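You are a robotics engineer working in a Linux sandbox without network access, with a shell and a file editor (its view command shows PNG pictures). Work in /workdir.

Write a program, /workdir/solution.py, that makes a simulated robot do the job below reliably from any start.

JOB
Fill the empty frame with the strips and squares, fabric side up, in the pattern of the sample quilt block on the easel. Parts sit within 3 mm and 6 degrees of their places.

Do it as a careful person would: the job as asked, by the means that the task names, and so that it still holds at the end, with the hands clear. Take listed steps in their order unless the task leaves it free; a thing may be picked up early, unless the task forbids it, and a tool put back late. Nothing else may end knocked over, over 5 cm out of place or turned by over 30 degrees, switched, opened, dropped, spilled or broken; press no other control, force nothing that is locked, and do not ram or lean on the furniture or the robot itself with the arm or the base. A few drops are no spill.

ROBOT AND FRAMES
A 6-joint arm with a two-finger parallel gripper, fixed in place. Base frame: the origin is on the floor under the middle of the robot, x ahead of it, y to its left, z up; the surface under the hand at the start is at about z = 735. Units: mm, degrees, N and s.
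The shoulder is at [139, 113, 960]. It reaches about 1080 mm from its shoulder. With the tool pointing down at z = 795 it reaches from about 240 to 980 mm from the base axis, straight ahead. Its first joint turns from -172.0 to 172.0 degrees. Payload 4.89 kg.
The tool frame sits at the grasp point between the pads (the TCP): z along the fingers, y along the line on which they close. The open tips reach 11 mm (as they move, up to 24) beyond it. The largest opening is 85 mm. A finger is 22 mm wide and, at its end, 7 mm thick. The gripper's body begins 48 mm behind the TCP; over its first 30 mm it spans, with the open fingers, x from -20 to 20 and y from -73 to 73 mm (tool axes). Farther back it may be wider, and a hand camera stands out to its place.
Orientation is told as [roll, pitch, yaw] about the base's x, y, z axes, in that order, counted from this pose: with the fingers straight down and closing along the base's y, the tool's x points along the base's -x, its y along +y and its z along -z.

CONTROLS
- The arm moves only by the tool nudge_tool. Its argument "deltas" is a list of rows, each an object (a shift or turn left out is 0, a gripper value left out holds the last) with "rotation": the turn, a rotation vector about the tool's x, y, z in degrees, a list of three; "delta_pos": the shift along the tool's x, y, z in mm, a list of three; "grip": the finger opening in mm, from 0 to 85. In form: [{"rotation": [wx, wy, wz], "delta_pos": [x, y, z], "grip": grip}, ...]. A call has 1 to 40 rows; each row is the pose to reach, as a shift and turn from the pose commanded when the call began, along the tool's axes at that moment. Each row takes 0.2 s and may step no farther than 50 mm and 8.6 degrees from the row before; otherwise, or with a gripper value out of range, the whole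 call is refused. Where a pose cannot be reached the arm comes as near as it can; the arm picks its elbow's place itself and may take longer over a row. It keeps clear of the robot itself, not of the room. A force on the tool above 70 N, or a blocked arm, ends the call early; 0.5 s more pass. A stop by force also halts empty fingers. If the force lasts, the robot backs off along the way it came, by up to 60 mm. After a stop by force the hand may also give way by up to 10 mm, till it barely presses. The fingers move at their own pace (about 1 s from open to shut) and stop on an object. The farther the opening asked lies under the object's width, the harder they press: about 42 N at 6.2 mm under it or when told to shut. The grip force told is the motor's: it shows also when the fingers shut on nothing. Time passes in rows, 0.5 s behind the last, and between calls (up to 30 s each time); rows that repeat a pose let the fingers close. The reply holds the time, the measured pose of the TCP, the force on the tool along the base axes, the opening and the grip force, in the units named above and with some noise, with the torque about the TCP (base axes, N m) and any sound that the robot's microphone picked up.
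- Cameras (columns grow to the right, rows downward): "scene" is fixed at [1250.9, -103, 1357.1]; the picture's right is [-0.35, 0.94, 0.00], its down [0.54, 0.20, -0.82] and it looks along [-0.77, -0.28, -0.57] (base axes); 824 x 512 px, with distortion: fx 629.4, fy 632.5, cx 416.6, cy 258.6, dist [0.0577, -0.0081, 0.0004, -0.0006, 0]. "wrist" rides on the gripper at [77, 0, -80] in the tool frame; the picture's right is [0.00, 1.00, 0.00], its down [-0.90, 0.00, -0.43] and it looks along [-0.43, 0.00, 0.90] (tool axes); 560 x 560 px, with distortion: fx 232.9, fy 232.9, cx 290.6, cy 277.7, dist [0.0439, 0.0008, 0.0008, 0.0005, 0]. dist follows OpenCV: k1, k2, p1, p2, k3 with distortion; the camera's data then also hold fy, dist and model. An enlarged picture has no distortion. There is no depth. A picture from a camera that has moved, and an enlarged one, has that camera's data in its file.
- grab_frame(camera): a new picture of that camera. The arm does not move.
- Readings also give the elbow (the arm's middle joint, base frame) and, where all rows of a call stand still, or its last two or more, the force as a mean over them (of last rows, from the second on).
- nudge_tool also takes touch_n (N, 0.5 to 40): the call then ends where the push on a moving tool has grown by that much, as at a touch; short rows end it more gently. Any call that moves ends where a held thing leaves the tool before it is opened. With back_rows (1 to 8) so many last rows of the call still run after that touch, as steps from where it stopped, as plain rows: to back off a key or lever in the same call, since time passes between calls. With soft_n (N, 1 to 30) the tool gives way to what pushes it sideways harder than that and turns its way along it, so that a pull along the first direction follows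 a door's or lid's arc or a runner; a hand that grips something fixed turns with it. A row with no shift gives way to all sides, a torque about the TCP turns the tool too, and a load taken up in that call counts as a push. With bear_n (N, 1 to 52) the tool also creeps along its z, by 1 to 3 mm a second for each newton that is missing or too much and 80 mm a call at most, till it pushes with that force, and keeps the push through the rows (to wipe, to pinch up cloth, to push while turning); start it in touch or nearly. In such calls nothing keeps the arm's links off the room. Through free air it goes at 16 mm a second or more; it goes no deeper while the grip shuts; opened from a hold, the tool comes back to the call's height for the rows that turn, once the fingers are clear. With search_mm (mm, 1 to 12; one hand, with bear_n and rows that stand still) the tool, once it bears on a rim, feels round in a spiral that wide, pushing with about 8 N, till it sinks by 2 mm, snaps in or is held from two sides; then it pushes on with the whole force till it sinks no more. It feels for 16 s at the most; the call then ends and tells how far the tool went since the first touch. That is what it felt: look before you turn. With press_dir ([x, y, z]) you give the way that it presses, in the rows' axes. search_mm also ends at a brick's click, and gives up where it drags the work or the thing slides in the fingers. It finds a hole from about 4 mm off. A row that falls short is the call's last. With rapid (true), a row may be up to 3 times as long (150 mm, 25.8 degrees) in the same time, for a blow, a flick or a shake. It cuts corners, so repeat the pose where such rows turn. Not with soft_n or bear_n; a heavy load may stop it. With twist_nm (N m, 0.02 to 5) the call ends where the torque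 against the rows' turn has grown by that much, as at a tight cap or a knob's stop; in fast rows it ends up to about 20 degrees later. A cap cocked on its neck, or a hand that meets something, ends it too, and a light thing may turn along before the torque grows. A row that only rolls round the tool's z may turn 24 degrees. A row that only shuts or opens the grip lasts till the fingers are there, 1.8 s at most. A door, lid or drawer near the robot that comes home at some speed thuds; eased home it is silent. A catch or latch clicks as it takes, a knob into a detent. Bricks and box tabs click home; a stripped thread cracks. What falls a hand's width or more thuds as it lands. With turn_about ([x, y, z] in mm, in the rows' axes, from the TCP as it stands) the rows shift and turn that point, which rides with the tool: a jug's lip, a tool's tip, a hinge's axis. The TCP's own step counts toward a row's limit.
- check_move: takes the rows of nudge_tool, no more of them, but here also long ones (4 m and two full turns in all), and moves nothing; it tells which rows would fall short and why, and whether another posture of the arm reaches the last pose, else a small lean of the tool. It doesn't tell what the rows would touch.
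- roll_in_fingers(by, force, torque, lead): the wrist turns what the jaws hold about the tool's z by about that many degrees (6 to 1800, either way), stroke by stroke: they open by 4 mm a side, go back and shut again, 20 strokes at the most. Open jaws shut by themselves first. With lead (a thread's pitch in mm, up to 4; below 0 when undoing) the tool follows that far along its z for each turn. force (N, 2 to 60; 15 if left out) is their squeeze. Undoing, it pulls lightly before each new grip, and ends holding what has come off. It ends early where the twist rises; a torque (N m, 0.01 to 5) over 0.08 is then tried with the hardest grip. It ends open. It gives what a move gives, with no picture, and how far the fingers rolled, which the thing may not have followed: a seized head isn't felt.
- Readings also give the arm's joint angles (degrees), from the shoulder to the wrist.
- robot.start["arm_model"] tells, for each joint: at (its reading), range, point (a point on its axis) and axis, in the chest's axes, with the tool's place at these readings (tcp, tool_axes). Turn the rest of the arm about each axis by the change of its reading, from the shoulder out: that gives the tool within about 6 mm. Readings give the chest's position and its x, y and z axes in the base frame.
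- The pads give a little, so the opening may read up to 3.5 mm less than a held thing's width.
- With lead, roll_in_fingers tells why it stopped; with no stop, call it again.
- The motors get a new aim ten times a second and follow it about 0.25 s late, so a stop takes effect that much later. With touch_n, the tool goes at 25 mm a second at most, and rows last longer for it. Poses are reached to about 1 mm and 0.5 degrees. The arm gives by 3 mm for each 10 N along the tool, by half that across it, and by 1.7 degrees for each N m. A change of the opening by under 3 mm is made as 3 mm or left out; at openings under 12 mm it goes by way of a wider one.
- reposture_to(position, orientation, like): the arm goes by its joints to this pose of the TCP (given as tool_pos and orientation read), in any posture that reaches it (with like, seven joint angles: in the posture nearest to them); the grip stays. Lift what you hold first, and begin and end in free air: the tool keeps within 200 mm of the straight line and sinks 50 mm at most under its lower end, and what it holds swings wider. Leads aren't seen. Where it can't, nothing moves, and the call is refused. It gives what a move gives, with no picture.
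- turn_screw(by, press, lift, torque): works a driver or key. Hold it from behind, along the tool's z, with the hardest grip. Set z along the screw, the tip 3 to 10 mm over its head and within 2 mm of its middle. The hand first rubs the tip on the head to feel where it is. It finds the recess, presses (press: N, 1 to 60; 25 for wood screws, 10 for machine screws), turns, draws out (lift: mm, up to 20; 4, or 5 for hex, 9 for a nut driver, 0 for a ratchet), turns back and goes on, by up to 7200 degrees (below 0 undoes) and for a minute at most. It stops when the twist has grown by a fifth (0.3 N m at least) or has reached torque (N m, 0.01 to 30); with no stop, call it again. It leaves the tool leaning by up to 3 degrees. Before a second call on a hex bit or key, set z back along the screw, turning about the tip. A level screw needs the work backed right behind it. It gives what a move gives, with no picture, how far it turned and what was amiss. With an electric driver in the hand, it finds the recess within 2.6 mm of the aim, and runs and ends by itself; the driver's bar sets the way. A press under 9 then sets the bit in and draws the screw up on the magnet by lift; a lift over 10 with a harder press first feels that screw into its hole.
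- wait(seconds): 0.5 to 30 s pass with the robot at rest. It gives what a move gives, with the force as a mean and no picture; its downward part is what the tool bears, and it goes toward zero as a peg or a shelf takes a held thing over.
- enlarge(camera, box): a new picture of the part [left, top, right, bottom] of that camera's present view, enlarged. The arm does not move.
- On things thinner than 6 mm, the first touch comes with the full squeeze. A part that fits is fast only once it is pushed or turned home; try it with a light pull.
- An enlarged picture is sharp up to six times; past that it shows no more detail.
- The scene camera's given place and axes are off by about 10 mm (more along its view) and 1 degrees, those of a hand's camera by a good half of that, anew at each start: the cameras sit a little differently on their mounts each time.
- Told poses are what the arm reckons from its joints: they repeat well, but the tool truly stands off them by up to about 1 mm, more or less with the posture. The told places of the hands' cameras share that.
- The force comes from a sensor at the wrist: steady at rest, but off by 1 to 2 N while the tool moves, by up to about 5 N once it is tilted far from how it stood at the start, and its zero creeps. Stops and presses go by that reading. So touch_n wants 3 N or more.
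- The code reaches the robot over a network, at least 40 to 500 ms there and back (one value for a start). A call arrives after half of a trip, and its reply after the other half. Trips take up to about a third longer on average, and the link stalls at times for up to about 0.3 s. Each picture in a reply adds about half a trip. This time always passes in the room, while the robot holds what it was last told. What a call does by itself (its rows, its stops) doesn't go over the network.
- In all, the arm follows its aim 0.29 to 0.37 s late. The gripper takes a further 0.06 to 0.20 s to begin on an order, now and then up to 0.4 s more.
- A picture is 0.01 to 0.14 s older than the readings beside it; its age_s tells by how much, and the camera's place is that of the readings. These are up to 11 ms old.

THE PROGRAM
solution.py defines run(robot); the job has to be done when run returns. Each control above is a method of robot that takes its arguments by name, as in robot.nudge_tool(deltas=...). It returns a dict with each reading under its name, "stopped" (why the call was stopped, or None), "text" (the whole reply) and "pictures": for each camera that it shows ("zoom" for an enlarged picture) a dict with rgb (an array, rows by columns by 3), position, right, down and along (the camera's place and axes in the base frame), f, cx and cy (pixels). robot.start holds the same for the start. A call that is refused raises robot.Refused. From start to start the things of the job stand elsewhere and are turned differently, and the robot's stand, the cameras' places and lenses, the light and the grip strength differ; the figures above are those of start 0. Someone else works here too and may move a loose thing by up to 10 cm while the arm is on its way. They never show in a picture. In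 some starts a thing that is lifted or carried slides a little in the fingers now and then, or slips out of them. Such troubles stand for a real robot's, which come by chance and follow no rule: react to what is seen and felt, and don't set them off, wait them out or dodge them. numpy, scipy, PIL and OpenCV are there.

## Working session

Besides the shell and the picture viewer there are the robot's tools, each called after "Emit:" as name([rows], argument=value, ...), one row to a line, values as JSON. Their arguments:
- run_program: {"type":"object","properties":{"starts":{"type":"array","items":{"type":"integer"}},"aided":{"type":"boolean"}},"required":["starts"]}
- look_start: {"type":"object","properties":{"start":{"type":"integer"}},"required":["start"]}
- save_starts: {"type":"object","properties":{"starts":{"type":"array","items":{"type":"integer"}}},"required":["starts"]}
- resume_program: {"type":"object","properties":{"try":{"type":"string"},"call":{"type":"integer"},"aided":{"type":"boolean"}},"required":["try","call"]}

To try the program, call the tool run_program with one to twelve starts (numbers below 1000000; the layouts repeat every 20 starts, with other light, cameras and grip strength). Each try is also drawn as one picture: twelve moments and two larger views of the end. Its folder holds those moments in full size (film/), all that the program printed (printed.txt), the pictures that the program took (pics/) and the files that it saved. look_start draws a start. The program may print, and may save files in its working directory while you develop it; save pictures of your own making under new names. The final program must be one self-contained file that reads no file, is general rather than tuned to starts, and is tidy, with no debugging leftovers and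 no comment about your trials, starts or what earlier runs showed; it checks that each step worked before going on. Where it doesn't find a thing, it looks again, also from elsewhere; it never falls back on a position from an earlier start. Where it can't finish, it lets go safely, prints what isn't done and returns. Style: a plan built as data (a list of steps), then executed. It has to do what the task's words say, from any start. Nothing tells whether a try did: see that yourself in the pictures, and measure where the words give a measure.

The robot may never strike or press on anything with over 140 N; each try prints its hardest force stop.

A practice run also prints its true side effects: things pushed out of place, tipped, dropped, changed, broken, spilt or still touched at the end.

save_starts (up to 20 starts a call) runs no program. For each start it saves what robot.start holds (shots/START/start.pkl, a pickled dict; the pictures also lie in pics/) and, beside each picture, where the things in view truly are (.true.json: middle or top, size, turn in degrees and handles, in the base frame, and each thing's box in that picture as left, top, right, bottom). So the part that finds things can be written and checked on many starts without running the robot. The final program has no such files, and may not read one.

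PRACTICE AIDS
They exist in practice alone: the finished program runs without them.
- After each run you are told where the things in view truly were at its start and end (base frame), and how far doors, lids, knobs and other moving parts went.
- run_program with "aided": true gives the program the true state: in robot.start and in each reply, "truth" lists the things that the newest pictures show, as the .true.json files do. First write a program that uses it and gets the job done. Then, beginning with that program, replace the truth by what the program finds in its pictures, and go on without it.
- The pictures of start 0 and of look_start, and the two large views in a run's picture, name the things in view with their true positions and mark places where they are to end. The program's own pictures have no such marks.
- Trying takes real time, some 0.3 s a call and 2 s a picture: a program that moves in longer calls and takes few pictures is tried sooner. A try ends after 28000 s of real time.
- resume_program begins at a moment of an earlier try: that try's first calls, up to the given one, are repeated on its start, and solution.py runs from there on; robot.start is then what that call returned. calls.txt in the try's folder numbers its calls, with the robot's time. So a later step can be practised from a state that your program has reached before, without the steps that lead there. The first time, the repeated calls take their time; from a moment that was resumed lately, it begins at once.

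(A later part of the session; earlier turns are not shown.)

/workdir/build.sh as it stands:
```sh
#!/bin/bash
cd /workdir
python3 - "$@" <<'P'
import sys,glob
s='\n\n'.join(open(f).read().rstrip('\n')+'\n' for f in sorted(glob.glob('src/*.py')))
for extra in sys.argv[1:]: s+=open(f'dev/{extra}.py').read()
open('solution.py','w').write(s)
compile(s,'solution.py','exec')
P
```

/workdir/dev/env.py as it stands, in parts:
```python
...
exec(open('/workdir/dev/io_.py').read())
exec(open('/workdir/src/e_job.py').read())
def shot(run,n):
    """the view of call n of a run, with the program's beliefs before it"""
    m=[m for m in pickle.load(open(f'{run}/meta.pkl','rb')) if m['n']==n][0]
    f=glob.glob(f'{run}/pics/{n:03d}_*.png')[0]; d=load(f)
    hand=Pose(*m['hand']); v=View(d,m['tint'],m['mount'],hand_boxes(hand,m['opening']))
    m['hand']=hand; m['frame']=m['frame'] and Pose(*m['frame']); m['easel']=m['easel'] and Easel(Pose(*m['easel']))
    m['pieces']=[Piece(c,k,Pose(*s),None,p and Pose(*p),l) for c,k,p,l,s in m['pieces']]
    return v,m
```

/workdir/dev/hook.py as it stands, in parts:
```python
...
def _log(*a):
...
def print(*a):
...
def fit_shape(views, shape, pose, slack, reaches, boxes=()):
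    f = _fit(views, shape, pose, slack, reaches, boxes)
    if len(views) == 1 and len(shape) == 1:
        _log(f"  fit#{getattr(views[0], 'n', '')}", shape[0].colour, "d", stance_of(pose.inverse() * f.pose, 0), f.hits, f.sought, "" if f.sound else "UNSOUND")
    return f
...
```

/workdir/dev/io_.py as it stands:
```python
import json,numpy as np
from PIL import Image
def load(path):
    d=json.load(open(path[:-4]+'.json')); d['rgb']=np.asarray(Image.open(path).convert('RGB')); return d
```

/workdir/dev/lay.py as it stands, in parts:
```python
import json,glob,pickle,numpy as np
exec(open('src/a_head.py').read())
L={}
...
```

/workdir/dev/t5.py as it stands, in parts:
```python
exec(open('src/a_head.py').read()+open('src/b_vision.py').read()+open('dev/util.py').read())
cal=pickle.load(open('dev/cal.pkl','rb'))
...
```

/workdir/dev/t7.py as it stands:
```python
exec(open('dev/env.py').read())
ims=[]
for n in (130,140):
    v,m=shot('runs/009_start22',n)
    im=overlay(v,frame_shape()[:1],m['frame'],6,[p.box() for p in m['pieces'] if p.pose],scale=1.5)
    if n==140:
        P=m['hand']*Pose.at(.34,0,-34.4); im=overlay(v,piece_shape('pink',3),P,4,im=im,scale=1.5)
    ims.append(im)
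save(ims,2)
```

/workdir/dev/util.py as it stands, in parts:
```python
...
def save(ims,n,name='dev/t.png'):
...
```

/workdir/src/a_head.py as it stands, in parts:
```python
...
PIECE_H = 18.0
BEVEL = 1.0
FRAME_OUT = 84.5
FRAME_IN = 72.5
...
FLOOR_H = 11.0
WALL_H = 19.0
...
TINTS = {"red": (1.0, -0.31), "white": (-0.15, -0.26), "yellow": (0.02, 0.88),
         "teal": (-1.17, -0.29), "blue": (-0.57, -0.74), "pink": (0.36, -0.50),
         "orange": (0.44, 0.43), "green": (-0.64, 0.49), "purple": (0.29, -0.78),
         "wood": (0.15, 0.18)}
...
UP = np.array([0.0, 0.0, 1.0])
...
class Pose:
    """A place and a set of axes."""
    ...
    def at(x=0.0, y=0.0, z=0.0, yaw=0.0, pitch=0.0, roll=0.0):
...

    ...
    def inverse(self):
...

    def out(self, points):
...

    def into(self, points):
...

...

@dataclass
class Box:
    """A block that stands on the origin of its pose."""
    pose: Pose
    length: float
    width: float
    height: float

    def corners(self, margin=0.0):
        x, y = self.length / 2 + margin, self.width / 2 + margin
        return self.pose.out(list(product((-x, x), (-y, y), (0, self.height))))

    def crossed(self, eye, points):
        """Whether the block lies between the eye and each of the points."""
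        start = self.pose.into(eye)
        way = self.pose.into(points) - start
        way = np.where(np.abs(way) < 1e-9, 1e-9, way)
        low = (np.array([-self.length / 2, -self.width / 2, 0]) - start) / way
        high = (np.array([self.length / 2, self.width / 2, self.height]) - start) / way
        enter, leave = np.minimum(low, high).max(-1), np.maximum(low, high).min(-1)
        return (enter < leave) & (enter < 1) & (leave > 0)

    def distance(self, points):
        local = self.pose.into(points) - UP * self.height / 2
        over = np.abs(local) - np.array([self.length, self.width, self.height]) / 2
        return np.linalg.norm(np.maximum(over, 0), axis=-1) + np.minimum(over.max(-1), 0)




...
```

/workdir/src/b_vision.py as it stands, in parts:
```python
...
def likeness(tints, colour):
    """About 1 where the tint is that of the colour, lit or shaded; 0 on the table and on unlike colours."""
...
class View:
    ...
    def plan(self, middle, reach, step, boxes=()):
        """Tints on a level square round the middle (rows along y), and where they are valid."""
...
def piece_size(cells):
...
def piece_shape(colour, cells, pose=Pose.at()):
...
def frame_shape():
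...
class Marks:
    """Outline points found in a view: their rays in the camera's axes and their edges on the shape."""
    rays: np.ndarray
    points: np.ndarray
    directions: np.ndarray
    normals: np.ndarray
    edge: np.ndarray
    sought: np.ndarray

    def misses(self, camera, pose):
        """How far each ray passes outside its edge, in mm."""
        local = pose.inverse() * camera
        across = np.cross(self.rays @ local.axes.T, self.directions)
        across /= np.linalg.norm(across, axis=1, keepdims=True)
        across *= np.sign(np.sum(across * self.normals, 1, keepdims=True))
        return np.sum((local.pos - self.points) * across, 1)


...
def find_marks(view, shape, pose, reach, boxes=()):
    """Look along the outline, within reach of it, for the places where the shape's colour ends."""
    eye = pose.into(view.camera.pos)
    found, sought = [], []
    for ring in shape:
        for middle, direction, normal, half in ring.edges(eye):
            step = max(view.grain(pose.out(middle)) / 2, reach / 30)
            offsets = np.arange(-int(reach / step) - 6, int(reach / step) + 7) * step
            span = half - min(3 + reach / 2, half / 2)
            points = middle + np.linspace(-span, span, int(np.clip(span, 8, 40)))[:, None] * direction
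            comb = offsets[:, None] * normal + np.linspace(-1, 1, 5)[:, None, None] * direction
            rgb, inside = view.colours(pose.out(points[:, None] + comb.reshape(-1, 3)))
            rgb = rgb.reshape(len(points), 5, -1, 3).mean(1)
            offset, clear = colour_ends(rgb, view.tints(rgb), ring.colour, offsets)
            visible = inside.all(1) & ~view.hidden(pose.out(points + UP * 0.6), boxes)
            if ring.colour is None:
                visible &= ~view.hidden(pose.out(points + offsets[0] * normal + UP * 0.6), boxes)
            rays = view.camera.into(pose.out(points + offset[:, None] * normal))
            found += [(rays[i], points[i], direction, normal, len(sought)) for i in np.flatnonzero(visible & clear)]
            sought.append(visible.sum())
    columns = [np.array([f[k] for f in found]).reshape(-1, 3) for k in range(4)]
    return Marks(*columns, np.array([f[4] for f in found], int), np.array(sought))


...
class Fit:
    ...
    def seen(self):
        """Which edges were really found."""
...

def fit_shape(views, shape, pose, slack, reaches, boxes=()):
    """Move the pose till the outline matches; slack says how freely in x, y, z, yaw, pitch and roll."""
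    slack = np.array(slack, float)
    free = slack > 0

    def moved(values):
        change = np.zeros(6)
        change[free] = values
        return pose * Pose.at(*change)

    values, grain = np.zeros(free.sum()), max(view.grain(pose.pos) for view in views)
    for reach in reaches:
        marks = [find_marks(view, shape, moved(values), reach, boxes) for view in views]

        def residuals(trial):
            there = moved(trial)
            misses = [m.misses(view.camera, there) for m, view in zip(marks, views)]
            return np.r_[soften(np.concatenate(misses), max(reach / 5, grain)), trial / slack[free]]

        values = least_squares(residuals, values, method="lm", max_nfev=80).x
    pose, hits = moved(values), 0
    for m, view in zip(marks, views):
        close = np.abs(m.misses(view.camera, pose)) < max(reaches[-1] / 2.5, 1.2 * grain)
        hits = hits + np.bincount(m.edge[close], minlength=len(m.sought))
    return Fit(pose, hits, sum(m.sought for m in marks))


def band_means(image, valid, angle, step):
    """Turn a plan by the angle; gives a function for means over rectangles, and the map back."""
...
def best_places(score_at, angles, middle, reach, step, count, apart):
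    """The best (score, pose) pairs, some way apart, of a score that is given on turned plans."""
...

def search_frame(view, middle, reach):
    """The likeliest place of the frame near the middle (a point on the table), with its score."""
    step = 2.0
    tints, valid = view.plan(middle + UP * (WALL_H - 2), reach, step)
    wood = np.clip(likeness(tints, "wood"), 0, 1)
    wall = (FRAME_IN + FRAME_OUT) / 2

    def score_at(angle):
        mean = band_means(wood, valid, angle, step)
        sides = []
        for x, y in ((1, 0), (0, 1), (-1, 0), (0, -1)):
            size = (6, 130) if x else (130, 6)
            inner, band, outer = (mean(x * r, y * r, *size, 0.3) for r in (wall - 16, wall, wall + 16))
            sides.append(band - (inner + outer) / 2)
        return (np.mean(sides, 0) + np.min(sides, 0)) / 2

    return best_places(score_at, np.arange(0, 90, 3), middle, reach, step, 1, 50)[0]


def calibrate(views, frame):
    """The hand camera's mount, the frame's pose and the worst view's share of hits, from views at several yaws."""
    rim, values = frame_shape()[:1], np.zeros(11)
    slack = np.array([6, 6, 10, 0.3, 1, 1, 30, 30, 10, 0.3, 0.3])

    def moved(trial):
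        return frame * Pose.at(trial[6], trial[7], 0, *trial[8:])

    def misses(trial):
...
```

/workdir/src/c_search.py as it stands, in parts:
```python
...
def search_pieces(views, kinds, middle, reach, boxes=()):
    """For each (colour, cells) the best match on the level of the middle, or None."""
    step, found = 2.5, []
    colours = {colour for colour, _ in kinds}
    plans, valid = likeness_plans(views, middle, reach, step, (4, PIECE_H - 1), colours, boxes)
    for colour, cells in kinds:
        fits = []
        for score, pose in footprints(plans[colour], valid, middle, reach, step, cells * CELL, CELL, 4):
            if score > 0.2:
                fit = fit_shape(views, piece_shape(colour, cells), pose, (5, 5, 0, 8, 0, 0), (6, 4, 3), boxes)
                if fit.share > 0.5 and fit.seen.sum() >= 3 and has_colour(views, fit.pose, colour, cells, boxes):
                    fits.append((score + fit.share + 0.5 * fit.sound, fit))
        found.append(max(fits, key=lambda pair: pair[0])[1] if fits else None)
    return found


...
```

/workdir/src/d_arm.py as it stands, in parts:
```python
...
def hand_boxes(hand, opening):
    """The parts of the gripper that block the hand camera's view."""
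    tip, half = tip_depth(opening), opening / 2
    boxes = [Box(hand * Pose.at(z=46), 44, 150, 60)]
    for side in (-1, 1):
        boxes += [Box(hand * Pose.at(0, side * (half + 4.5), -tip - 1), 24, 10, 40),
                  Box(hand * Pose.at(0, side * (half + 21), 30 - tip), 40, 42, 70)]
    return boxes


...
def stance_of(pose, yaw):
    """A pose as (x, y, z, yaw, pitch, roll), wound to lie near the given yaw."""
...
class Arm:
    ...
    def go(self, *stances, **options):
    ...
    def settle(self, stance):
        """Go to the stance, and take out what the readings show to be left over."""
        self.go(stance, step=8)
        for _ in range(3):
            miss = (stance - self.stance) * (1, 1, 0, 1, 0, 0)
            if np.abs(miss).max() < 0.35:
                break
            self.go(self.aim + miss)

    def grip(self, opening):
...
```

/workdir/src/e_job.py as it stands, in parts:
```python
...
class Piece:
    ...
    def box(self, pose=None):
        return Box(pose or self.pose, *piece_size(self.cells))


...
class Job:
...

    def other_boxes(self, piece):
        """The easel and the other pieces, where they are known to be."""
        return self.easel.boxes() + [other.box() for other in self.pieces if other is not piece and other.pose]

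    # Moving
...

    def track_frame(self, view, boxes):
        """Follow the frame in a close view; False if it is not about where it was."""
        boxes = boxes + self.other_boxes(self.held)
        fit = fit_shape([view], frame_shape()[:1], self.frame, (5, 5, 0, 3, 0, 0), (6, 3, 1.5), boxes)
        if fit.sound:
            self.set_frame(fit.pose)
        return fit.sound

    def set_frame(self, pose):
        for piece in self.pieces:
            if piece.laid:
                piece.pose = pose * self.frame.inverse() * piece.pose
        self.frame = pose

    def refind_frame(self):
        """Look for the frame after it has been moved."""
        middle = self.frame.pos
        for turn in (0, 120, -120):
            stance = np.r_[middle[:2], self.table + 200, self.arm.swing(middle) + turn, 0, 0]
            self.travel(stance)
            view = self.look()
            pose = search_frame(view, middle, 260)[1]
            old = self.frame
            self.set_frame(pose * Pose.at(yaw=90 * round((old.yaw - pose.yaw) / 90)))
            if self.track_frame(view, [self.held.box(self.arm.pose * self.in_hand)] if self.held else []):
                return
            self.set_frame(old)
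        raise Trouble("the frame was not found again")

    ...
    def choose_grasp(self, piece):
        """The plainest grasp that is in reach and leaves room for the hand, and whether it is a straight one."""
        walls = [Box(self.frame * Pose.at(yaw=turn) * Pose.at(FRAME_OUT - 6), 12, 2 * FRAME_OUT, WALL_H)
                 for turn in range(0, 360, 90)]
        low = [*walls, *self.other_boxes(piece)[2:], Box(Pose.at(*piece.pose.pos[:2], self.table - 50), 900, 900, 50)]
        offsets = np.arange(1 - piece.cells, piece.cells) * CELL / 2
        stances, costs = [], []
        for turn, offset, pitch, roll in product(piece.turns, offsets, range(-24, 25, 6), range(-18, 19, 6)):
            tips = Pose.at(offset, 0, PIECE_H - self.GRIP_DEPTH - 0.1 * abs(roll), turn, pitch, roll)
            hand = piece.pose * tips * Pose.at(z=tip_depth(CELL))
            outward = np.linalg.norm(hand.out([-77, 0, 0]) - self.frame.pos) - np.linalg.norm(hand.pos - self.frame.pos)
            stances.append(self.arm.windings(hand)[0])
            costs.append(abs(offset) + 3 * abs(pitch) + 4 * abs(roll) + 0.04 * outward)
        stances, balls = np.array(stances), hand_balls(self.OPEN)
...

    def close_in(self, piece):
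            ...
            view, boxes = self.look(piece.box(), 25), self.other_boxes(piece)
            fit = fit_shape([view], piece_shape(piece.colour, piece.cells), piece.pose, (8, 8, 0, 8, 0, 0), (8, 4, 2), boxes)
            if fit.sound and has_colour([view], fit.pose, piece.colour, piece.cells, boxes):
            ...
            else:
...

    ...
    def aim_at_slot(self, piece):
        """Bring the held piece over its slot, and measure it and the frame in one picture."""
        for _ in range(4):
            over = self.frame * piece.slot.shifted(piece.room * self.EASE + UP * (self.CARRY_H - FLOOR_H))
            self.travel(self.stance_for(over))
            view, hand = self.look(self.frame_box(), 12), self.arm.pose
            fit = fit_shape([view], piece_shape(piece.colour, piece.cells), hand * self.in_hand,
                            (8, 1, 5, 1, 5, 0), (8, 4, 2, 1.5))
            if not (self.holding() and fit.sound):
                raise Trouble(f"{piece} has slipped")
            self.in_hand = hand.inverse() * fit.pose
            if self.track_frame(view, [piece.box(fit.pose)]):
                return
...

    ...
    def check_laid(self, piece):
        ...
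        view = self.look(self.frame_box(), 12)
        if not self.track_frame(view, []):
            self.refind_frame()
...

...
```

View /workdir/dev/t.png

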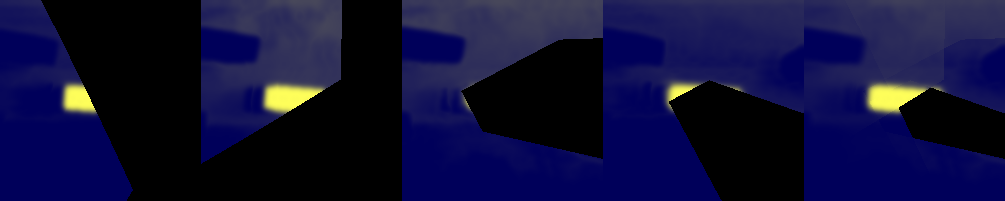

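```bash
cd /workdir && python3 - <<'E'
s=open('dev/env.py').read()
s=s.replace("""    m=[m for m in pickle.load(open(f'{run}/meta.pkl','rb')) if m['n']==n][0]
    f=glob.glob(f'{run}/pics/{n:03d}_*.png')[0]; d=load(f)""","""    M=pickle.load(open(f'{run}/meta.pkl','rb')); k=[m['n'] for m in M].index(n); m=M[k]
    fs=sorted((f for f in glob.glob(f'{run}/pics/*.png') if 'scene' not in f and '/000_' not in f),key=lambda f:int(f.split('/')[-1].split('_')[0]))
    d=load(fs[k])""")
open('dev/env.py','w').write(s)
import pickle,glob
print([m['n'] for m in pickle.load(open('runs/009_start22/meta.pkl','rb'))]); print(sorted(f.split('/')[-1][:5] for f in glob.glob('runs/009_start22/pics/*.png')))
E
python3 dev/t7.py
```

```text
[4, 6, 8, 10, 12, 14, 20, 22, 24, 26, 29, 31, 37, 51, 53, 59, 70, 72, 78, 89, 91, 97, 108, 110, 116, 130, 132, 134, 140, 142, 144, 158]
['000_s', '000_w', '002_s', '004_w', '007_w', '009_w', '012_w', '014_w', '017_w', '024_z', '027_z', '029_z', '032_z', '036_z', '039_z', '047_z', '064_z', '067_z', '074_z', '088_z', '090_z', '098_z', '111_z', '113_z', '120_z', '133_z', '135_z', '142_z', '158_z', '160_w', '162_z', '169_z', '171_w', '173_z', '189_z']
```

View /workdir/dev/t.png

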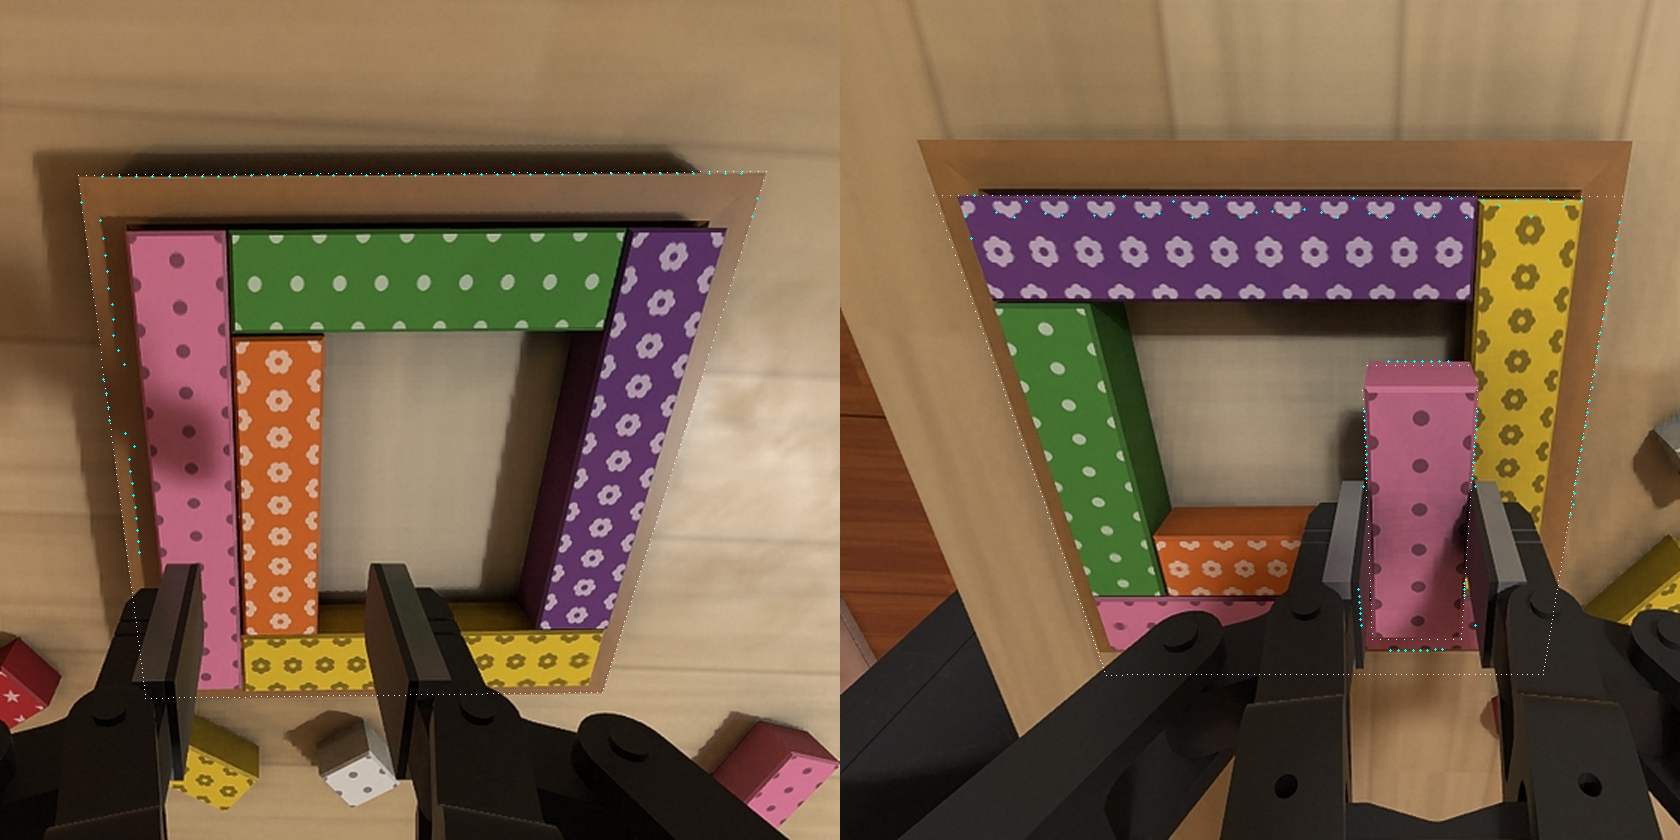

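```bash
cd /workdir && python3 - <<'E'
s=open('src/a_head.py').read()
s=s.replace('''    height: float

    def corners''','''    height: float
    colour: str = None

    def corners''')
s=s.replace('''        low = (np.array([-self.length / 2, -self.width / 2, 0]) - start) / way
        high = (np.array([self.length / 2, self.width / 2, self.height]) - start) / way
''','''        corner = np.array([self.length / 2, self.width / 2, self.height]) - (BEVEL / 2, BEVEL / 2, BEVEL)
        low, high = (corner * (-1, -1, 0) - start) / way, (corner - start) / way
''')
open('src/a_head.py','w').write(s)

s=open('src/b_vision.py').read()
s=s.replace('''    edge: np.ndarray
    sought: np.ndarray

    def misses''','''    edge: np.ndarray
    sought: np.ndarray
    lengthwise: np.ndarray

    def misses''')
s=s.replace("    found, sought = [], []\n    for ring in shape:\n","    found, sought, lengthwise = [], [], []\n    for ring in shape:\n        alike = [box for box in boxes if ring.colour and box.colour and likeness(np.array(TINTS[box.colour]), ring.colour) > 0.45]\n")
s=s.replace('''            rays = view.camera.into(pose.out(points + offset[:, None] * normal))
''','''            for box in alike:
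                beside = pose.out(points + (reach + 1) * normal)
                visible &= ~box.crossed(view.camera.pos, 2 * beside - view.camera.pos)
            rays = view.camera.into(pose.out(points + offset[:, None] * normal))
''')
s=s.replace('''            sought.append(visible.sum())
''','''            sought.append(visible.sum())
            lengthwise.append(abs(direction[0]) > 0.7)
''')
s=s.replace("np.array([f[4] for f in found], int), np.array(sought))","np.array([f[4] for f in found], int), np.array(sought), np.array(lengthwise))")
a=s.index('@dataclass\nclass Fit'); b=s.index('def fit_shape')
s=s[:a]+'''@dataclass
class Fit:
    """A fitted pose; for each edge of the shape, how many marks were sought and how many lie on it."""
    pose: Pose
    hits: np.ndarray
    sought: np.ndarray
    lengthwise: np.ndarray

    @property
    def share(self):
        return self.hits.sum() / max(self.sought.sum(), 1)

    @property
    def fixed(self):
        """Whether most of the outline was found, along both of the shape's axes."""
        return all(self.hits[way].sum() >= max(4, 0.35 * self.sought[way].sum())
                   for way in (self.lengthwise, ~self.lengthwise))

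    @property
    def sound(self):
        """Whether, on top of that, no edge that should show is missing."""
        return self.fixed and np.all((self.hits >= 0.2 * self.sought) | (self.sought < 6))


'''+s[b:]
s=s.replace("return Fit(pose, hits, sum(m.sought for m in marks))","return Fit(pose, hits, sum(m.sought for m in marks), marks[0].lengthwise)")
a=s.index('def search_frame'); b=s.index('def calibrate')
s=s[:a]+'''def search_frame(view, middle, reach, contents=()):
    """The likeliest (score, pose) of the frame near a point on the table; contents are the boxes laid in it."""
    step, wall = 2.0, (FRAME_IN + FRAME_OUT) / 2
    tints, valid = view.plan(middle + UP * (WALL_H - 2), reach, step)
    wood = np.clip(likeness(tints, "wood"), 0, 1)
    tints, valid_tops = view.plan(middle + UP * (FLOOR_H + PIECE_H), reach, step)
    tops = [np.clip(likeness(tints, box.colour), 0, 1) for box in contents]

    def score_at(angle):
        mean = band_means(wood, valid, angle, step)
        sides = []
        for x, y in ((1, 0), (0, 1), (-1, 0), (0, -1)):
            size = (6, 130) if x else (130, 6)
            inner, band, outer = (mean(x * r, y * r, *size, 0.3) for r in (wall - 16, wall, wall + 16))
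            sides.append(band - (inner + outer) / 2)
        parts = [(np.mean(sides, 0) + np.min(sides, 0)) / 2]
        for box, top in zip(contents, tops):
            size = np.abs(box.pose.axes @ (box.length, box.width, 0))[:2]
            parts.append(band_means(top, valid_tops, angle, step)(*box.pose.pos[:2], *size, 0.5))
        return np.mean(parts, 0)

    return best_places(score_at, np.arange(0, 360 if contents else 90, 3), middle, reach, step, 1, 50)[0]


'''+s[b:]
open('src/b_vision.py','w').write(s)

s=open('src/c_search.py').read()
s=s.replace("fit.share > 0.5 and fit.seen.sum() >= 3 and","fit.fixed and")
open('src/c_search.py','w').write(s)

s=open('src/d_arm.py').read()
s=s.replace('''        for _ in range(3):
            miss = (stance - self.stance) * (1, 1, 0, 1, 0, 0)
            if np.abs(miss).max() < 0.35:
                break
            self.go(self.aim + miss)
''','''        for _ in range(4):
            miss = (stance - self.stance) * (1, 1, 0, 1, 0, 0)
            if np.linalg.norm(miss) < 0.6:
                break
            self.go(self.aim + 0.6 * miss)
''')
s=s.replace("Pose.at(z=46), 44, 150, 60)","Pose.at(z=46), 45, 150, 60)").replace("-tip - 1), 24, 10, 40)","-tip - 1), 25, 11, 41)")
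open('src/d_arm.py','w').write(s)

s=open('src/e_job.py').read()
s=s.replace("return Box(pose or self.pose, *piece_size(self.cells))","return Box(pose or self.pose, *piece_size(self.cells), self.colour)\n\n    def shape(self, pose=Pose.at()):\n        return piece_shape(self.colour, self.cells, pose)")
s=s.replace("piece_shape(piece.colour, piece.cells)","piece.shape()")
s=s.replace('''    def other_boxes(self, piece):
        """The easel and the other pieces, where they are known to be."""
        return self.easel.boxes() + [other.box() for other in self.pieces if other is not piece and other.pose]
''','''    def low_boxes(self, piece):
        """The frame's walls and the pieces other than this one, where they are known to be."""
        walls = [Box(self.frame * Pose.at(yaw=turn) * Pose.at((FRAME_OUT + FRAME_IN) / 2),
                     FRAME_OUT - FRAME_IN, 2 * FRAME_OUT, WALL_H) for turn in range(0, 360, 90)]
        return walls + [other.box() for other in self.pieces if other is not piece and other.pose]

    def other_boxes(self, piece):
        return self.easel.boxes() + self.low_boxes(piece)
''')
a=s.index('    def track_frame'); b=s.index('    def set_frame')
s=s[:a]+'''    def track_frame(self, view, reaches=(2.5, 1.5)):
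        """Follow the frame and what is laid in it in a close view; False if it is not about where it was."""
        laid = [piece for piece in self.pieces if piece.laid]
        shape = frame_shape()[:1] + [ring for piece in laid for ring in piece.shape(piece.slot)]
        boxes = self.other_boxes(self.held) + ([self.held.box(self.arm.pose * self.in_hand)] if self.held else [])
        fit = fit_shape([view], shape, self.frame, (reaches[0], reaches[0], 0, reaches[0] / 2, 0, 0), reaches, boxes)
        if fit.fixed:
            self.set_frame(fit.pose)
        return fit.fixed

'''+s[b:]
s=s.replace('''            pose = search_frame(view, middle, 260)[1]
            old = self.frame
            self.set_frame(pose * Pose.at(yaw=90 * round((old.yaw - pose.yaw) / 90)))
            if self.track_frame(view, [self.held.box(self.arm.pose * self.in_hand)] if self.held else []):
''','''            contents, old = [piece.box(piece.slot) for piece in self.pieces if piece.laid], self.frame
            pose = search_frame(view, middle, 240, contents)[1]
            self.set_frame(pose if contents else pose * Pose.at(yaw=90 * round((old.yaw - pose.yaw) / 90)))
            if self.track_frame(view, (6, 4, 2.5)):
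''')
s=s.replace('''        walls = [Box(self.frame * Pose.at(yaw=turn) * Pose.at(FRAME_OUT - 6), 12, 2 * FRAME_OUT, WALL_H)
                 for turn in range(0, 360, 90)]
        low = [*walls, *self.other_boxes(piece)[2:], Box(''','''        low = [*self.low_boxes(piece), Box(''')
s=s.replace('''                            (8, 1, 5, 1, 5, 0), (8, 4, 2, 1.5))
            if not''','''                            (1, 0.3, 0.2, 0.2, 0.1, 0), (2, 1.5), self.other_boxes(piece))
            if not fit.sound:
                fit = fit_shape([view], piece.shape(), hand * self.in_hand,
                                (8, 0.3, 4, 0.2, 4, 0), (10, 6, 3, 1.5), self.other_boxes(piece))
            if not''')
s=s.replace("if self.track_frame(view, [piece.box(fit.pose)]):","if self.track_frame(view):").replace("if not self.track_frame(view, []):","if not self.track_frame(view):")
open('src/e_job.py','w').write(s)
s=open('dev/hook.py').read()
s=s.replace('''    if len(views) == 1 and len(shape) == 1:
        _log(f"  fit#{getattr(views[0], 'n', '')}", shape[0].colour, "d", stance_of(pose.inverse() * f.pose, 0), f.hits, f.sought, "" if f.sound else "UNSOUND")''','''    if len(views) <= 2 and shape[0].colour != "wood":
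        _log(f"  fit#{getattr(views[0], 'n', '')}", shape[0].colour, "d", stance_of(pose.inverse() * f.pose, 0), f.hits[:4], f.sought[:4], round(f.share, 2), "" if f.sound else "unsound" if f.fixed else "LOST")''')
open('dev/hook.py','w').write(s)
E
./build.sh hook
```

```text
(no output)
```

Emit:
run_program(starts=[22,20], aided=true)

```text
start 22: the program ran to its end; ended at 460 s after 258 calls; force stops 0; side effects: none; picture: runs/010_start22/film.png
truly, at the start (base frame, mm): empty frame middle [439.0, -411.0, 744.0], turned 93.0 degrees; red square middle [304.0, -504.0, 744.0], turned -143.0 degrees; white square middle [443.0, -542.0, 744.0], turned -51.0 degrees; yellow short strip middle [375.0, -540.0, 744.0], turned 147.0 degrees; teal short strip middle [630.0, -640.0, 744.0], turned -102.0 degrees; blue short strip middle [518.0, -575.0, 744.0], turned -99.0 degrees; pink short strip middle [617.0, -558.0, 744.0], turned -103.0 degrees; orange strip middle [652.0, -337.0, 744.0], turned 0.0 degrees; green strip middle [216.0, -489.0, 744.0], turned 30.0 degrees; purple long strip middle [266.0, -592.0, 744.0], turned 49.0 degrees; yellow long strip middle [252.0, -411.0, 744.0], turned 164.0 degrees; pink long strip middle [623.0, -435.0, 744.0], turned -179.0 degrees
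truly, at the end (base frame, mm): empty frame middle [439.0, -411.0, 744.0], turned 93.0 degrees; red square middle [555.0, -381.0, 744.0], turned -180.0 degrees; white square middle [443.0, -542.0, 744.0], turned -51.0 degrees; yellow short strip middle [427.0, -411.0, 755.0], turned -87.0 degrees; teal short strip middle [437.0, -374.0, 755.0], turned -177.0 degrees; blue short strip middle [475.0, -397.0, 755.0], turned -87.0 degrees; pink short strip middle [453.0, -446.0, 755.0], turned -177.0 degrees; orange strip middle [403.0, -412.0, 755.0], turned 93.0 degrees; green strip middle [436.0, -350.0, 755.0], turned 3.0 degrees; purple long strip middle [499.0, -395.0, 755.0], turned 93.0 degrees; yellow long strip middle [454.0, -471.0, 755.0], turned -177.0 degrees; pink long strip middle [378.0, -414.0, 755.0], turned 93.0 degrees; lantern roof middle [790.0, -615.0, 761.0], turned -176.0 degrees; quilt block sample middle [423.0, -727.0, 830.0], turned -178.0 degrees
lay the red square: the red square has slipped
lay the red square: the red square has slipped
lay the red square: the red square has slipped
Not done: lay the red square; lay the white square; withdraw

start 20: the program ran to its end; ended at 438 s after 206 calls; force stops 0; side effects: none; picture: runs/010_start20/film.png
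truly, at the start (base frame, mm): empty frame middle [515.0, -435.0, 744.0], turned 173.0 degrees; red square middle [608.0, -293.0, 744.0], turned 29.0 degrees; white square middle [749.0, -647.0, 744.0], turned -110.0 degrees; yellow short strip middle [357.0, -322.0, 744.0], turned -23.0 degrees; teal short strip middle [665.0, -472.0, 744.0], turned -145.0 degrees; blue short strip middle [755.0, -453.0, 744.0], turned -33.0 degrees; pink short strip middle [759.0, -544.0, 744.0], turned 153.0 degrees; orange strip middle [753.0, -341.0, 744.0], turned -176.0 degrees; green strip middle [504.0, -282.0, 744.0], turned 135.0 degrees; purple long strip middle [399.0, -623.0, 744.0], turned 141.0 degrees; yellow long strip middle [340.0, -424.0, 744.0], turned -91.0 degrees; pink long strip middle [756.0, -294.0, 744.0], turned -180.0 degrees; quilt block sample middle [579.0, -674.0, 830.0], turned 174.0 degrees
truly, at the end (base frame, mm): empty frame middle [514.0, -435.0, 744.0], turned 173.0 degrees; red square middle [608.0, -293.0, 744.0], turned 29.0 degrees; white square middle [749.0, -647.0, 744.0], turned -110.0 degrees; yellow short strip middle [357.0, -322.0, 744.0], turned -23.0 degrees; teal short strip middle [665.0, -472.0, 744.0], turned -145.0 degrees; blue short strip middle [755.0, -453.0, 744.0], turned -33.0 degrees; pink short strip middle [650.0, -395.0, 744.0], turned 90.0 degrees; orange strip middle [479.0, -431.0, 755.0], turned -98.0 degrees; green strip middle [522.0, -375.0, 755.0], turned 172.0 degrees; purple long strip middle [576.0, -431.0, 755.0], turned 82.0 degrees; yellow long strip middle [518.0, -497.0, 755.0], turned 173.0 degrees; pink long strip middle [454.0, -427.0, 755.0], turned -97.0 degrees; quilt block sample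 middle [579.0, -674.0, 830.0], turned 174.0 degrees; battery tea light middle [930.0, -385.0, 753.0], turned -180.0 degrees; lantern roof middle [890.0, -565.0, 761.0], turned -176.0 degrees
lay the pink strip of 3 cells: the pink strip of 3 cells did not go into its slot
lay the pink strip of 3 cells: the pink strip of 3 cells did not go into its slot
lay the pink strip of 3 cells: the pink strip of 3 cells did not go into its slot
Not done: lay the pink strip of 3 cells; lay the blue strip of 3 cells; lay the teal strip of 2 cells; lay the yellow strip of 2 cells; lay the red square; lay the white square; withdraw
```

```bash
cd /workdir && grep -E 'fit#|^< (aim|press)|^!!' runs/010_start22/log.txt | cut -c1-130 | tail -32; echo; awk '/> lay the pink strip of 3/{f=1} f' runs/010_start20/log.txt | cut -c1-150 | sed -n '11,24p'
```

```text
  fit#154 None d [-0.04 -0.26  0.    0.1   0.    0.  ] [29  0 23 40] [29  0 23 40] 0.89 
< aim_at_slot in hand [  -0.2    -0.19  -33.52 -179.99    0.07    0.  ] cpu 0.1
< press proud 0.20 cpu 0.0
  fit#168 None d [-0.3  -0.14  0.   -0.06  0.    0.  ] [28  0 23 40] [28 17 23 40] 0.85 unsound
  fit#168 blue d [-0.08  0.46  0.    0.46  0.    0.  ] [ 8 32  0 32] [ 8 32  0 32] 1.0 
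  fit#170 teal d [-0.42 -1.02  0.    0.4   0.    0.  ] [ 8 20  8 20] [ 8 20  8 20] 1.0 
  fit#176 teal d [-0.47 -0.13  0.05  0.03  0.   -0.  ] [8 6 8 6] [8 6 8 6] 1.0 
  fit#176 None d [-0.03  0.01  0.    0.11  0.    0.  ] [ 0 30 40 26] [ 0 30 40 26] 0.84 unsound
< aim_at_slot in hand [  -0.17    0.13  -34.25 -179.97    0.1     0.  ] cpu 0.1
< press proud -0.30 cpu 0.0
  fit#188 None d [-0.22  0.09 -0.    0.12  0.    0.  ] [ 0 31 40 28] [15 31 40 28] 0.8 unsound
  fit#188 teal d [-0.64 -0.43  0.   -0.55  0.    0.  ] [ 8 20  0 13] [ 8 20  0 20] 0.85 
  fit#190 yellow d [0.28 1.27 0.   0.14 0.   0.  ] [ 8 20  8 20] [ 8 20  8 20] 1.0 
  fit#196 yellow d [ 0.08  0.04  0.02 -0.01  0.   -0.  ] [0 4 8 4] [0 4 8 4] 1.0 
  fit#196 None d [ 0.31 -0.27  0.   -0.16  0.    0.  ] [26  0 26 40] [26  0 26 40] 0.84 unsound
< aim_at_slot in hand [  0.74   0.04 -34.18  -0.01  -0.2    0.  ] cpu 0.1
< press proud -0.20 cpu 0.0
  fit#210 None d [-0.04  0.02  0.    0.06  0.    0.  ] [31  0 31 40] [31 16 31 40] 0.75 unsound
  fit#210 yellow d [-0.11 -0.42  0.    0.15  0.    0.  ] [ 8 20  0 19] [ 8 20  0 20] 0.98 
  fit#212 red d [-0.49  0.15  0.   -0.83  0.    0.  ] [8 8 8 8] [8 8 8 8] 1.0 
  fit#218 red d [-0.15 -0.   -0.01  0.01 -0.    0.  ] [8 0 8 0] [8 0 8 0] 1.0 LOST
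  fit#218 red d [-0.26 -0.   -0.17  0.01 -0.01  0.  ] [8 0 8 0] [8 0 8 0] 1.0 LOST
!! lay the red square: the red square has slipped
  fit#228 red d [-0.19 -0.27  0.   -0.07  0.    0.  ] [8 8 8 8] [8 8 8 8] 1.0 
  fit#234 red d [ 0.51  0.   -0.04  0.    0.    0.  ] [8 0 7 0] [8 0 8 0] 0.94 LOST
  fit#234 red d [ 0.1  -0.   -0.73  0.   -0.   -0.  ] [8 0 8 0] [8 0 8 0] 1.0 LOST
!! lay the red square: the red square has slipped
  fit#244 red d [ 0.42 -0.32  0.   -0.11  0.    0.  ] [8 8 8 8] [8 8 8 8] 1.0 
  fit#250 red d [-0.15 -0.    0.02  0.   -0.    0.  ] [8 0 6 0] [8 0 8 0] 0.88 LOST
  fit#250 red d [-0.   -0.    0.27  0.    0.06 -0.  ] [8 0 6 0] [8 0 8 0] 0.88 LOST
!! lay the red square: the red square has slipped
!! Not done: lay the red square; lay the white square; withdraw

   #140 t306 n4  [656.0, -570.6, 781.3] [-12.1, -0.1, -28.1] F [0.4, 0.8, 1.3] op 36.4 0.1  
   #141 t309 n8 T [655.8, -570.6, 766.4] [-12.1, -0.1, -28.1] F [0.2, 0.2, 0.2] op 36.4 0.0  
   #142 t311 n3  [655.8, -570.6, 766.5] [-12.1, -0.1, -28.1] F [0.33, 0.15, 0.22] op 25.2 18.9  
   #143 t313 n5  [655.9, -570.3, 806.9] [-12.1, -0.1, -28.1] F [0.5, 0.5, -0.2] op 25.2 19.6  
< take in hand [  23.47    0.    -32.93 -180.     -0.18    0.  ] cpu 1.4
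> set_aside
   #144 t316 n10  [639.9, -404.5, 807.1] [0.2, -0.3, 0.1] F [-0.1, -0.4, -0.6] op 25.2 19.9  
   #145 t318 n4  [640.0, -404.6, 776.7] [0.1, -0.3, 0.0] F [-0.3, -0.5, -0.4] op 25.2 19.4  
   #146 t320 n15 T [640.0, -404.5, 769.3] [0.1, -0.3, 0.0] F [0.0, 0.6, 1.1] op 25.2 19.3 stopped in row 10: the force on the tool changed by as much 
   #147 t323 n3  [640.1, -404.6, 769.4] [0.1, -0.3, 0.0] F [0.3, 0.55, 0.92] op 31.2 0.1  
   #148 t324 n5  [639.7, -404.0, 817.3] [0.1, -0.3, 0.0] F [0.1, 0.5, -0.3] op 31.2 0.0  
> take the pink strip of 3 cells
   #149 t326 n2  [663.7, -404.2, 823.1] [0.1, -0.2, 0.0] F [-0.1, 0.1, 0.1] op 36.0 0.1  
  fit#150 pink d [ 0.04 -0.42  0.    0.66  0.    0.  ] [ 8 32  8 32] [ 8 32  8 32] 1.0 
```

```bash
cd /workdir && awk '/> lay the pink strip of 3/{f=1} f' runs/010_start20/log.txt | cut -c1-170 | sed -n '29,42p'; grep -B3 '^!!' runs/010_start20/log.txt | tail -11 | cut -c1-170; awk '/> lay the pink strip of 3/{exit} 1' runs/010_start20/log.txt | grep -E 'fit#' | tail -8
```

```text
< take in hand [  -0.32    0.    -33.6  -180.     -0.2     0.  ] cpu 0.3
> insert the pink strip of 3 cells
> aim_at_slot the pink strip of 3 cells
   #155 t338 n9  [521.5, -470.0, 807.0] [0.1, 0.0, -7.5] F [0.6, 1.2, 0.4] op 24.0 20.0  
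  fit#156 pink d [ 0.05  0.17 -0.03 -0.   -0.01 -0.  ] [ 8 18  8 11] [ 8 18  8 12] 0.98 
  fit#156 None d [-0.23 -0.33  0.    0.03  0.   -0.  ] [40 29  1 36] [40 29  2 36] 0.83 unsound
< aim_at_slot in hand [ -0.37  -0.17 -33.63 180.    -0.21   0.  ] cpu 0.1
   #157 t340 n2  [521.5, -469.9, 800.4] [0.0, 0.0, -7.5] F [-0.3, -0.6, 0.9] op 24.0 19.1  
   #158 t342 n2  [521.4, -469.9, 800.4] [0.0, 0.0, -7.5] F [-0.2, -0.8, 0.6] op 24.0 19.3  
   #159 t343 n2  [521.9, -468.5, 800.1] [0.0, 0.0, -7.5] F [0.1, -0.7, 0.6] op 24.0 19.1  
   #160 t345 n2  [521.1, -469.0, 800.2] [0.0, 0.0, -8.0] F [-0.6, -0.6, 0.8] op 24.0 19.1  
   #161 t347 n9 T [521.8, -469.5, 795.2] [0.0, 0.0, -8.0] F [0.4, -0.4, 0.5] op 24.0 18.9 stopped in row 8: the force on the tool changed by as much as was asked; the com
!! lay the pink strip of 3 cells: the pink strip of 3 cells did not go into its slot
> recover
!! lay the pink strip of 3 cells: the pink strip of 3 cells did not go into its slot
--
< aim_at_slot in hand [ -0.19  -0.14 -34.3  179.9   -0.19   0.  ] cpu 0.1
   #197 t417 n2  [521.6, -468.9, 801.5] [-0.2, 0.0, -7.3] F [-0.1, -0.7, 0.8] op 24.0 19.6  
   #198 t420 n10 T [522.1, -469.5, 795.3] [-0.2, 0.0, -7.3] F [0.2, -0.5, 0.3] op 24.0 19.2 stopped in row 9: the force on the tool changed by as much as was asked; the c
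!! lay the pink strip of 3 cells: the pink strip of 3 cells did not go into its slot
--
   #204 t434 n6  [649.2, -393.8, 817.5] [0.1, -0.2, -89.9] F [0.2, -0.5, 0.1] op 31.2 0.2  
   #205 t436 n3  [649.2, -393.7, 817.4] [0.1, -0.2, -89.9] F [0.28, -0.36, 0.07] op 36.0 0.1  
   #206 t437 n2  [649.0, -393.7, 827.1] [0.1, -0.2, -89.9] F [-0.3, 0.2, -0.7] op 36.0 0.1  
!! Not done: lay the pink strip of 3 cells; lay the blue strip of 3 cells; lay the teal strip of 2 cells; lay the yellow strip of 2 cells; lay the red square; lay the whi
  fit#99 None d [ 0.26  0.57  0.   -0.09  0.    0.  ] [39  7  0 21] [39 33  1 21] 0.83 unsound
  fit#110 None d [ 0.21  0.    0.    0.02  0.   -0.  ] [40 33  7 31] [40 33 14 31] 0.93 
  fit#110 green d [ 0.05 -0.56  0.    0.05  0.   -0.  ] [ 0 40  8 15] [ 0 40  8 40] 0.72 
  fit#112 orange d [0.67 1.24 0.   0.51 0.   0.  ] [ 6 40  8 40] [ 8 40  8 40] 0.98 
  fit#118 orange d [ 0.19 -0.45 -0.08 -0.01 -0.03 -0.  ] [ 6 24  8 27] [ 8 29  8 27] 0.9 
  fit#118 None d [-0.75  0.48  0.   -0.12  0.    0.  ] [20 35 30  0] [26 40 30  1] 0.76 unsound
  fit#129 None d [0.24 0.06 0.   0.17 0.   0.  ] [28 40 31  9] [30 40 31 15] 0.84 
  fit#129 orange d [ 0.62  1.36  0.   -0.42  0.    0.  ] [ 0 40  6 38] [ 0 40  8 40] 0.95 
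```

```bash
cd /workdir && grep -E '^   #(11[7-9]|12[0-6]) ' runs/010_start20/log.txt | cut -c1-120; cat > dev/t7.py <<'E'
exec(open('dev/env.py').read())
ims=[]
for n in (129,156):
    v,m=shot('runs/010_start20',n)
    ims.append(cv2.resize(v.rgb.astype(np.uint8),None,fx=1.3,fy=1.3,interpolation=cv2.INTER_CUBIC))
save(ims,2)
E
python3 dev/t7.py
```

```text
   #117 t255 n16  [479.0, -429.2, 808.6] [0.0, 0.1, 82.1] F [0.7, 0.2, -0.3] op 24.0 18.9  
   #119 t257 n2  [479.4, -429.2, 801.8] [0.0, 0.1, 82.0] F [-0.2, 0.1, 0.5] op 24.0 19.1  
   #120 t260 n10 T [480.4, -429.0, 788.8] [0.0, 0.0, 82.1] F [1.2, 2.6, 1.1] op 24.0 19.6  
   #121 t262 n4 T [477.7, -429.0, 789.0] [-0.1, 0.1, 82.2] F [2.0, 1.7, 1.5] op 24.0 19.4  
   #122 t264 n3  [476.8, -429.5, 788.9] [-0.1, 0.1, 82.2] F [0.71, 0.64, 0.73] op 31.2 0.0  
   #123 t265 n3  [476.6, -429.1, 810.5] [-0.1, 0.1, 82.2] F [0.6, -0.1, 0.1] op 31.2 0.0  
   #124 t267 n2  [478.0, -429.8, 810.2] [-0.1, 0.1, 82.2] F [-0.2, -0.2, 0.2] op 31.2 0.1  
   #125 t269 n3  [478.0, -429.9, 810.2] [-0.1, 0.1, 82.2] F [-0.24, -0.08, 0.44] op 0.0 19.1  
   #126 t275 n24 T [478.2, -429.5, 787.0] [-0.1, 0.0, 82.2] F [0.3, -0.2, 0.7] op 0.0 18.9 stopped in row 24: the force 
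```

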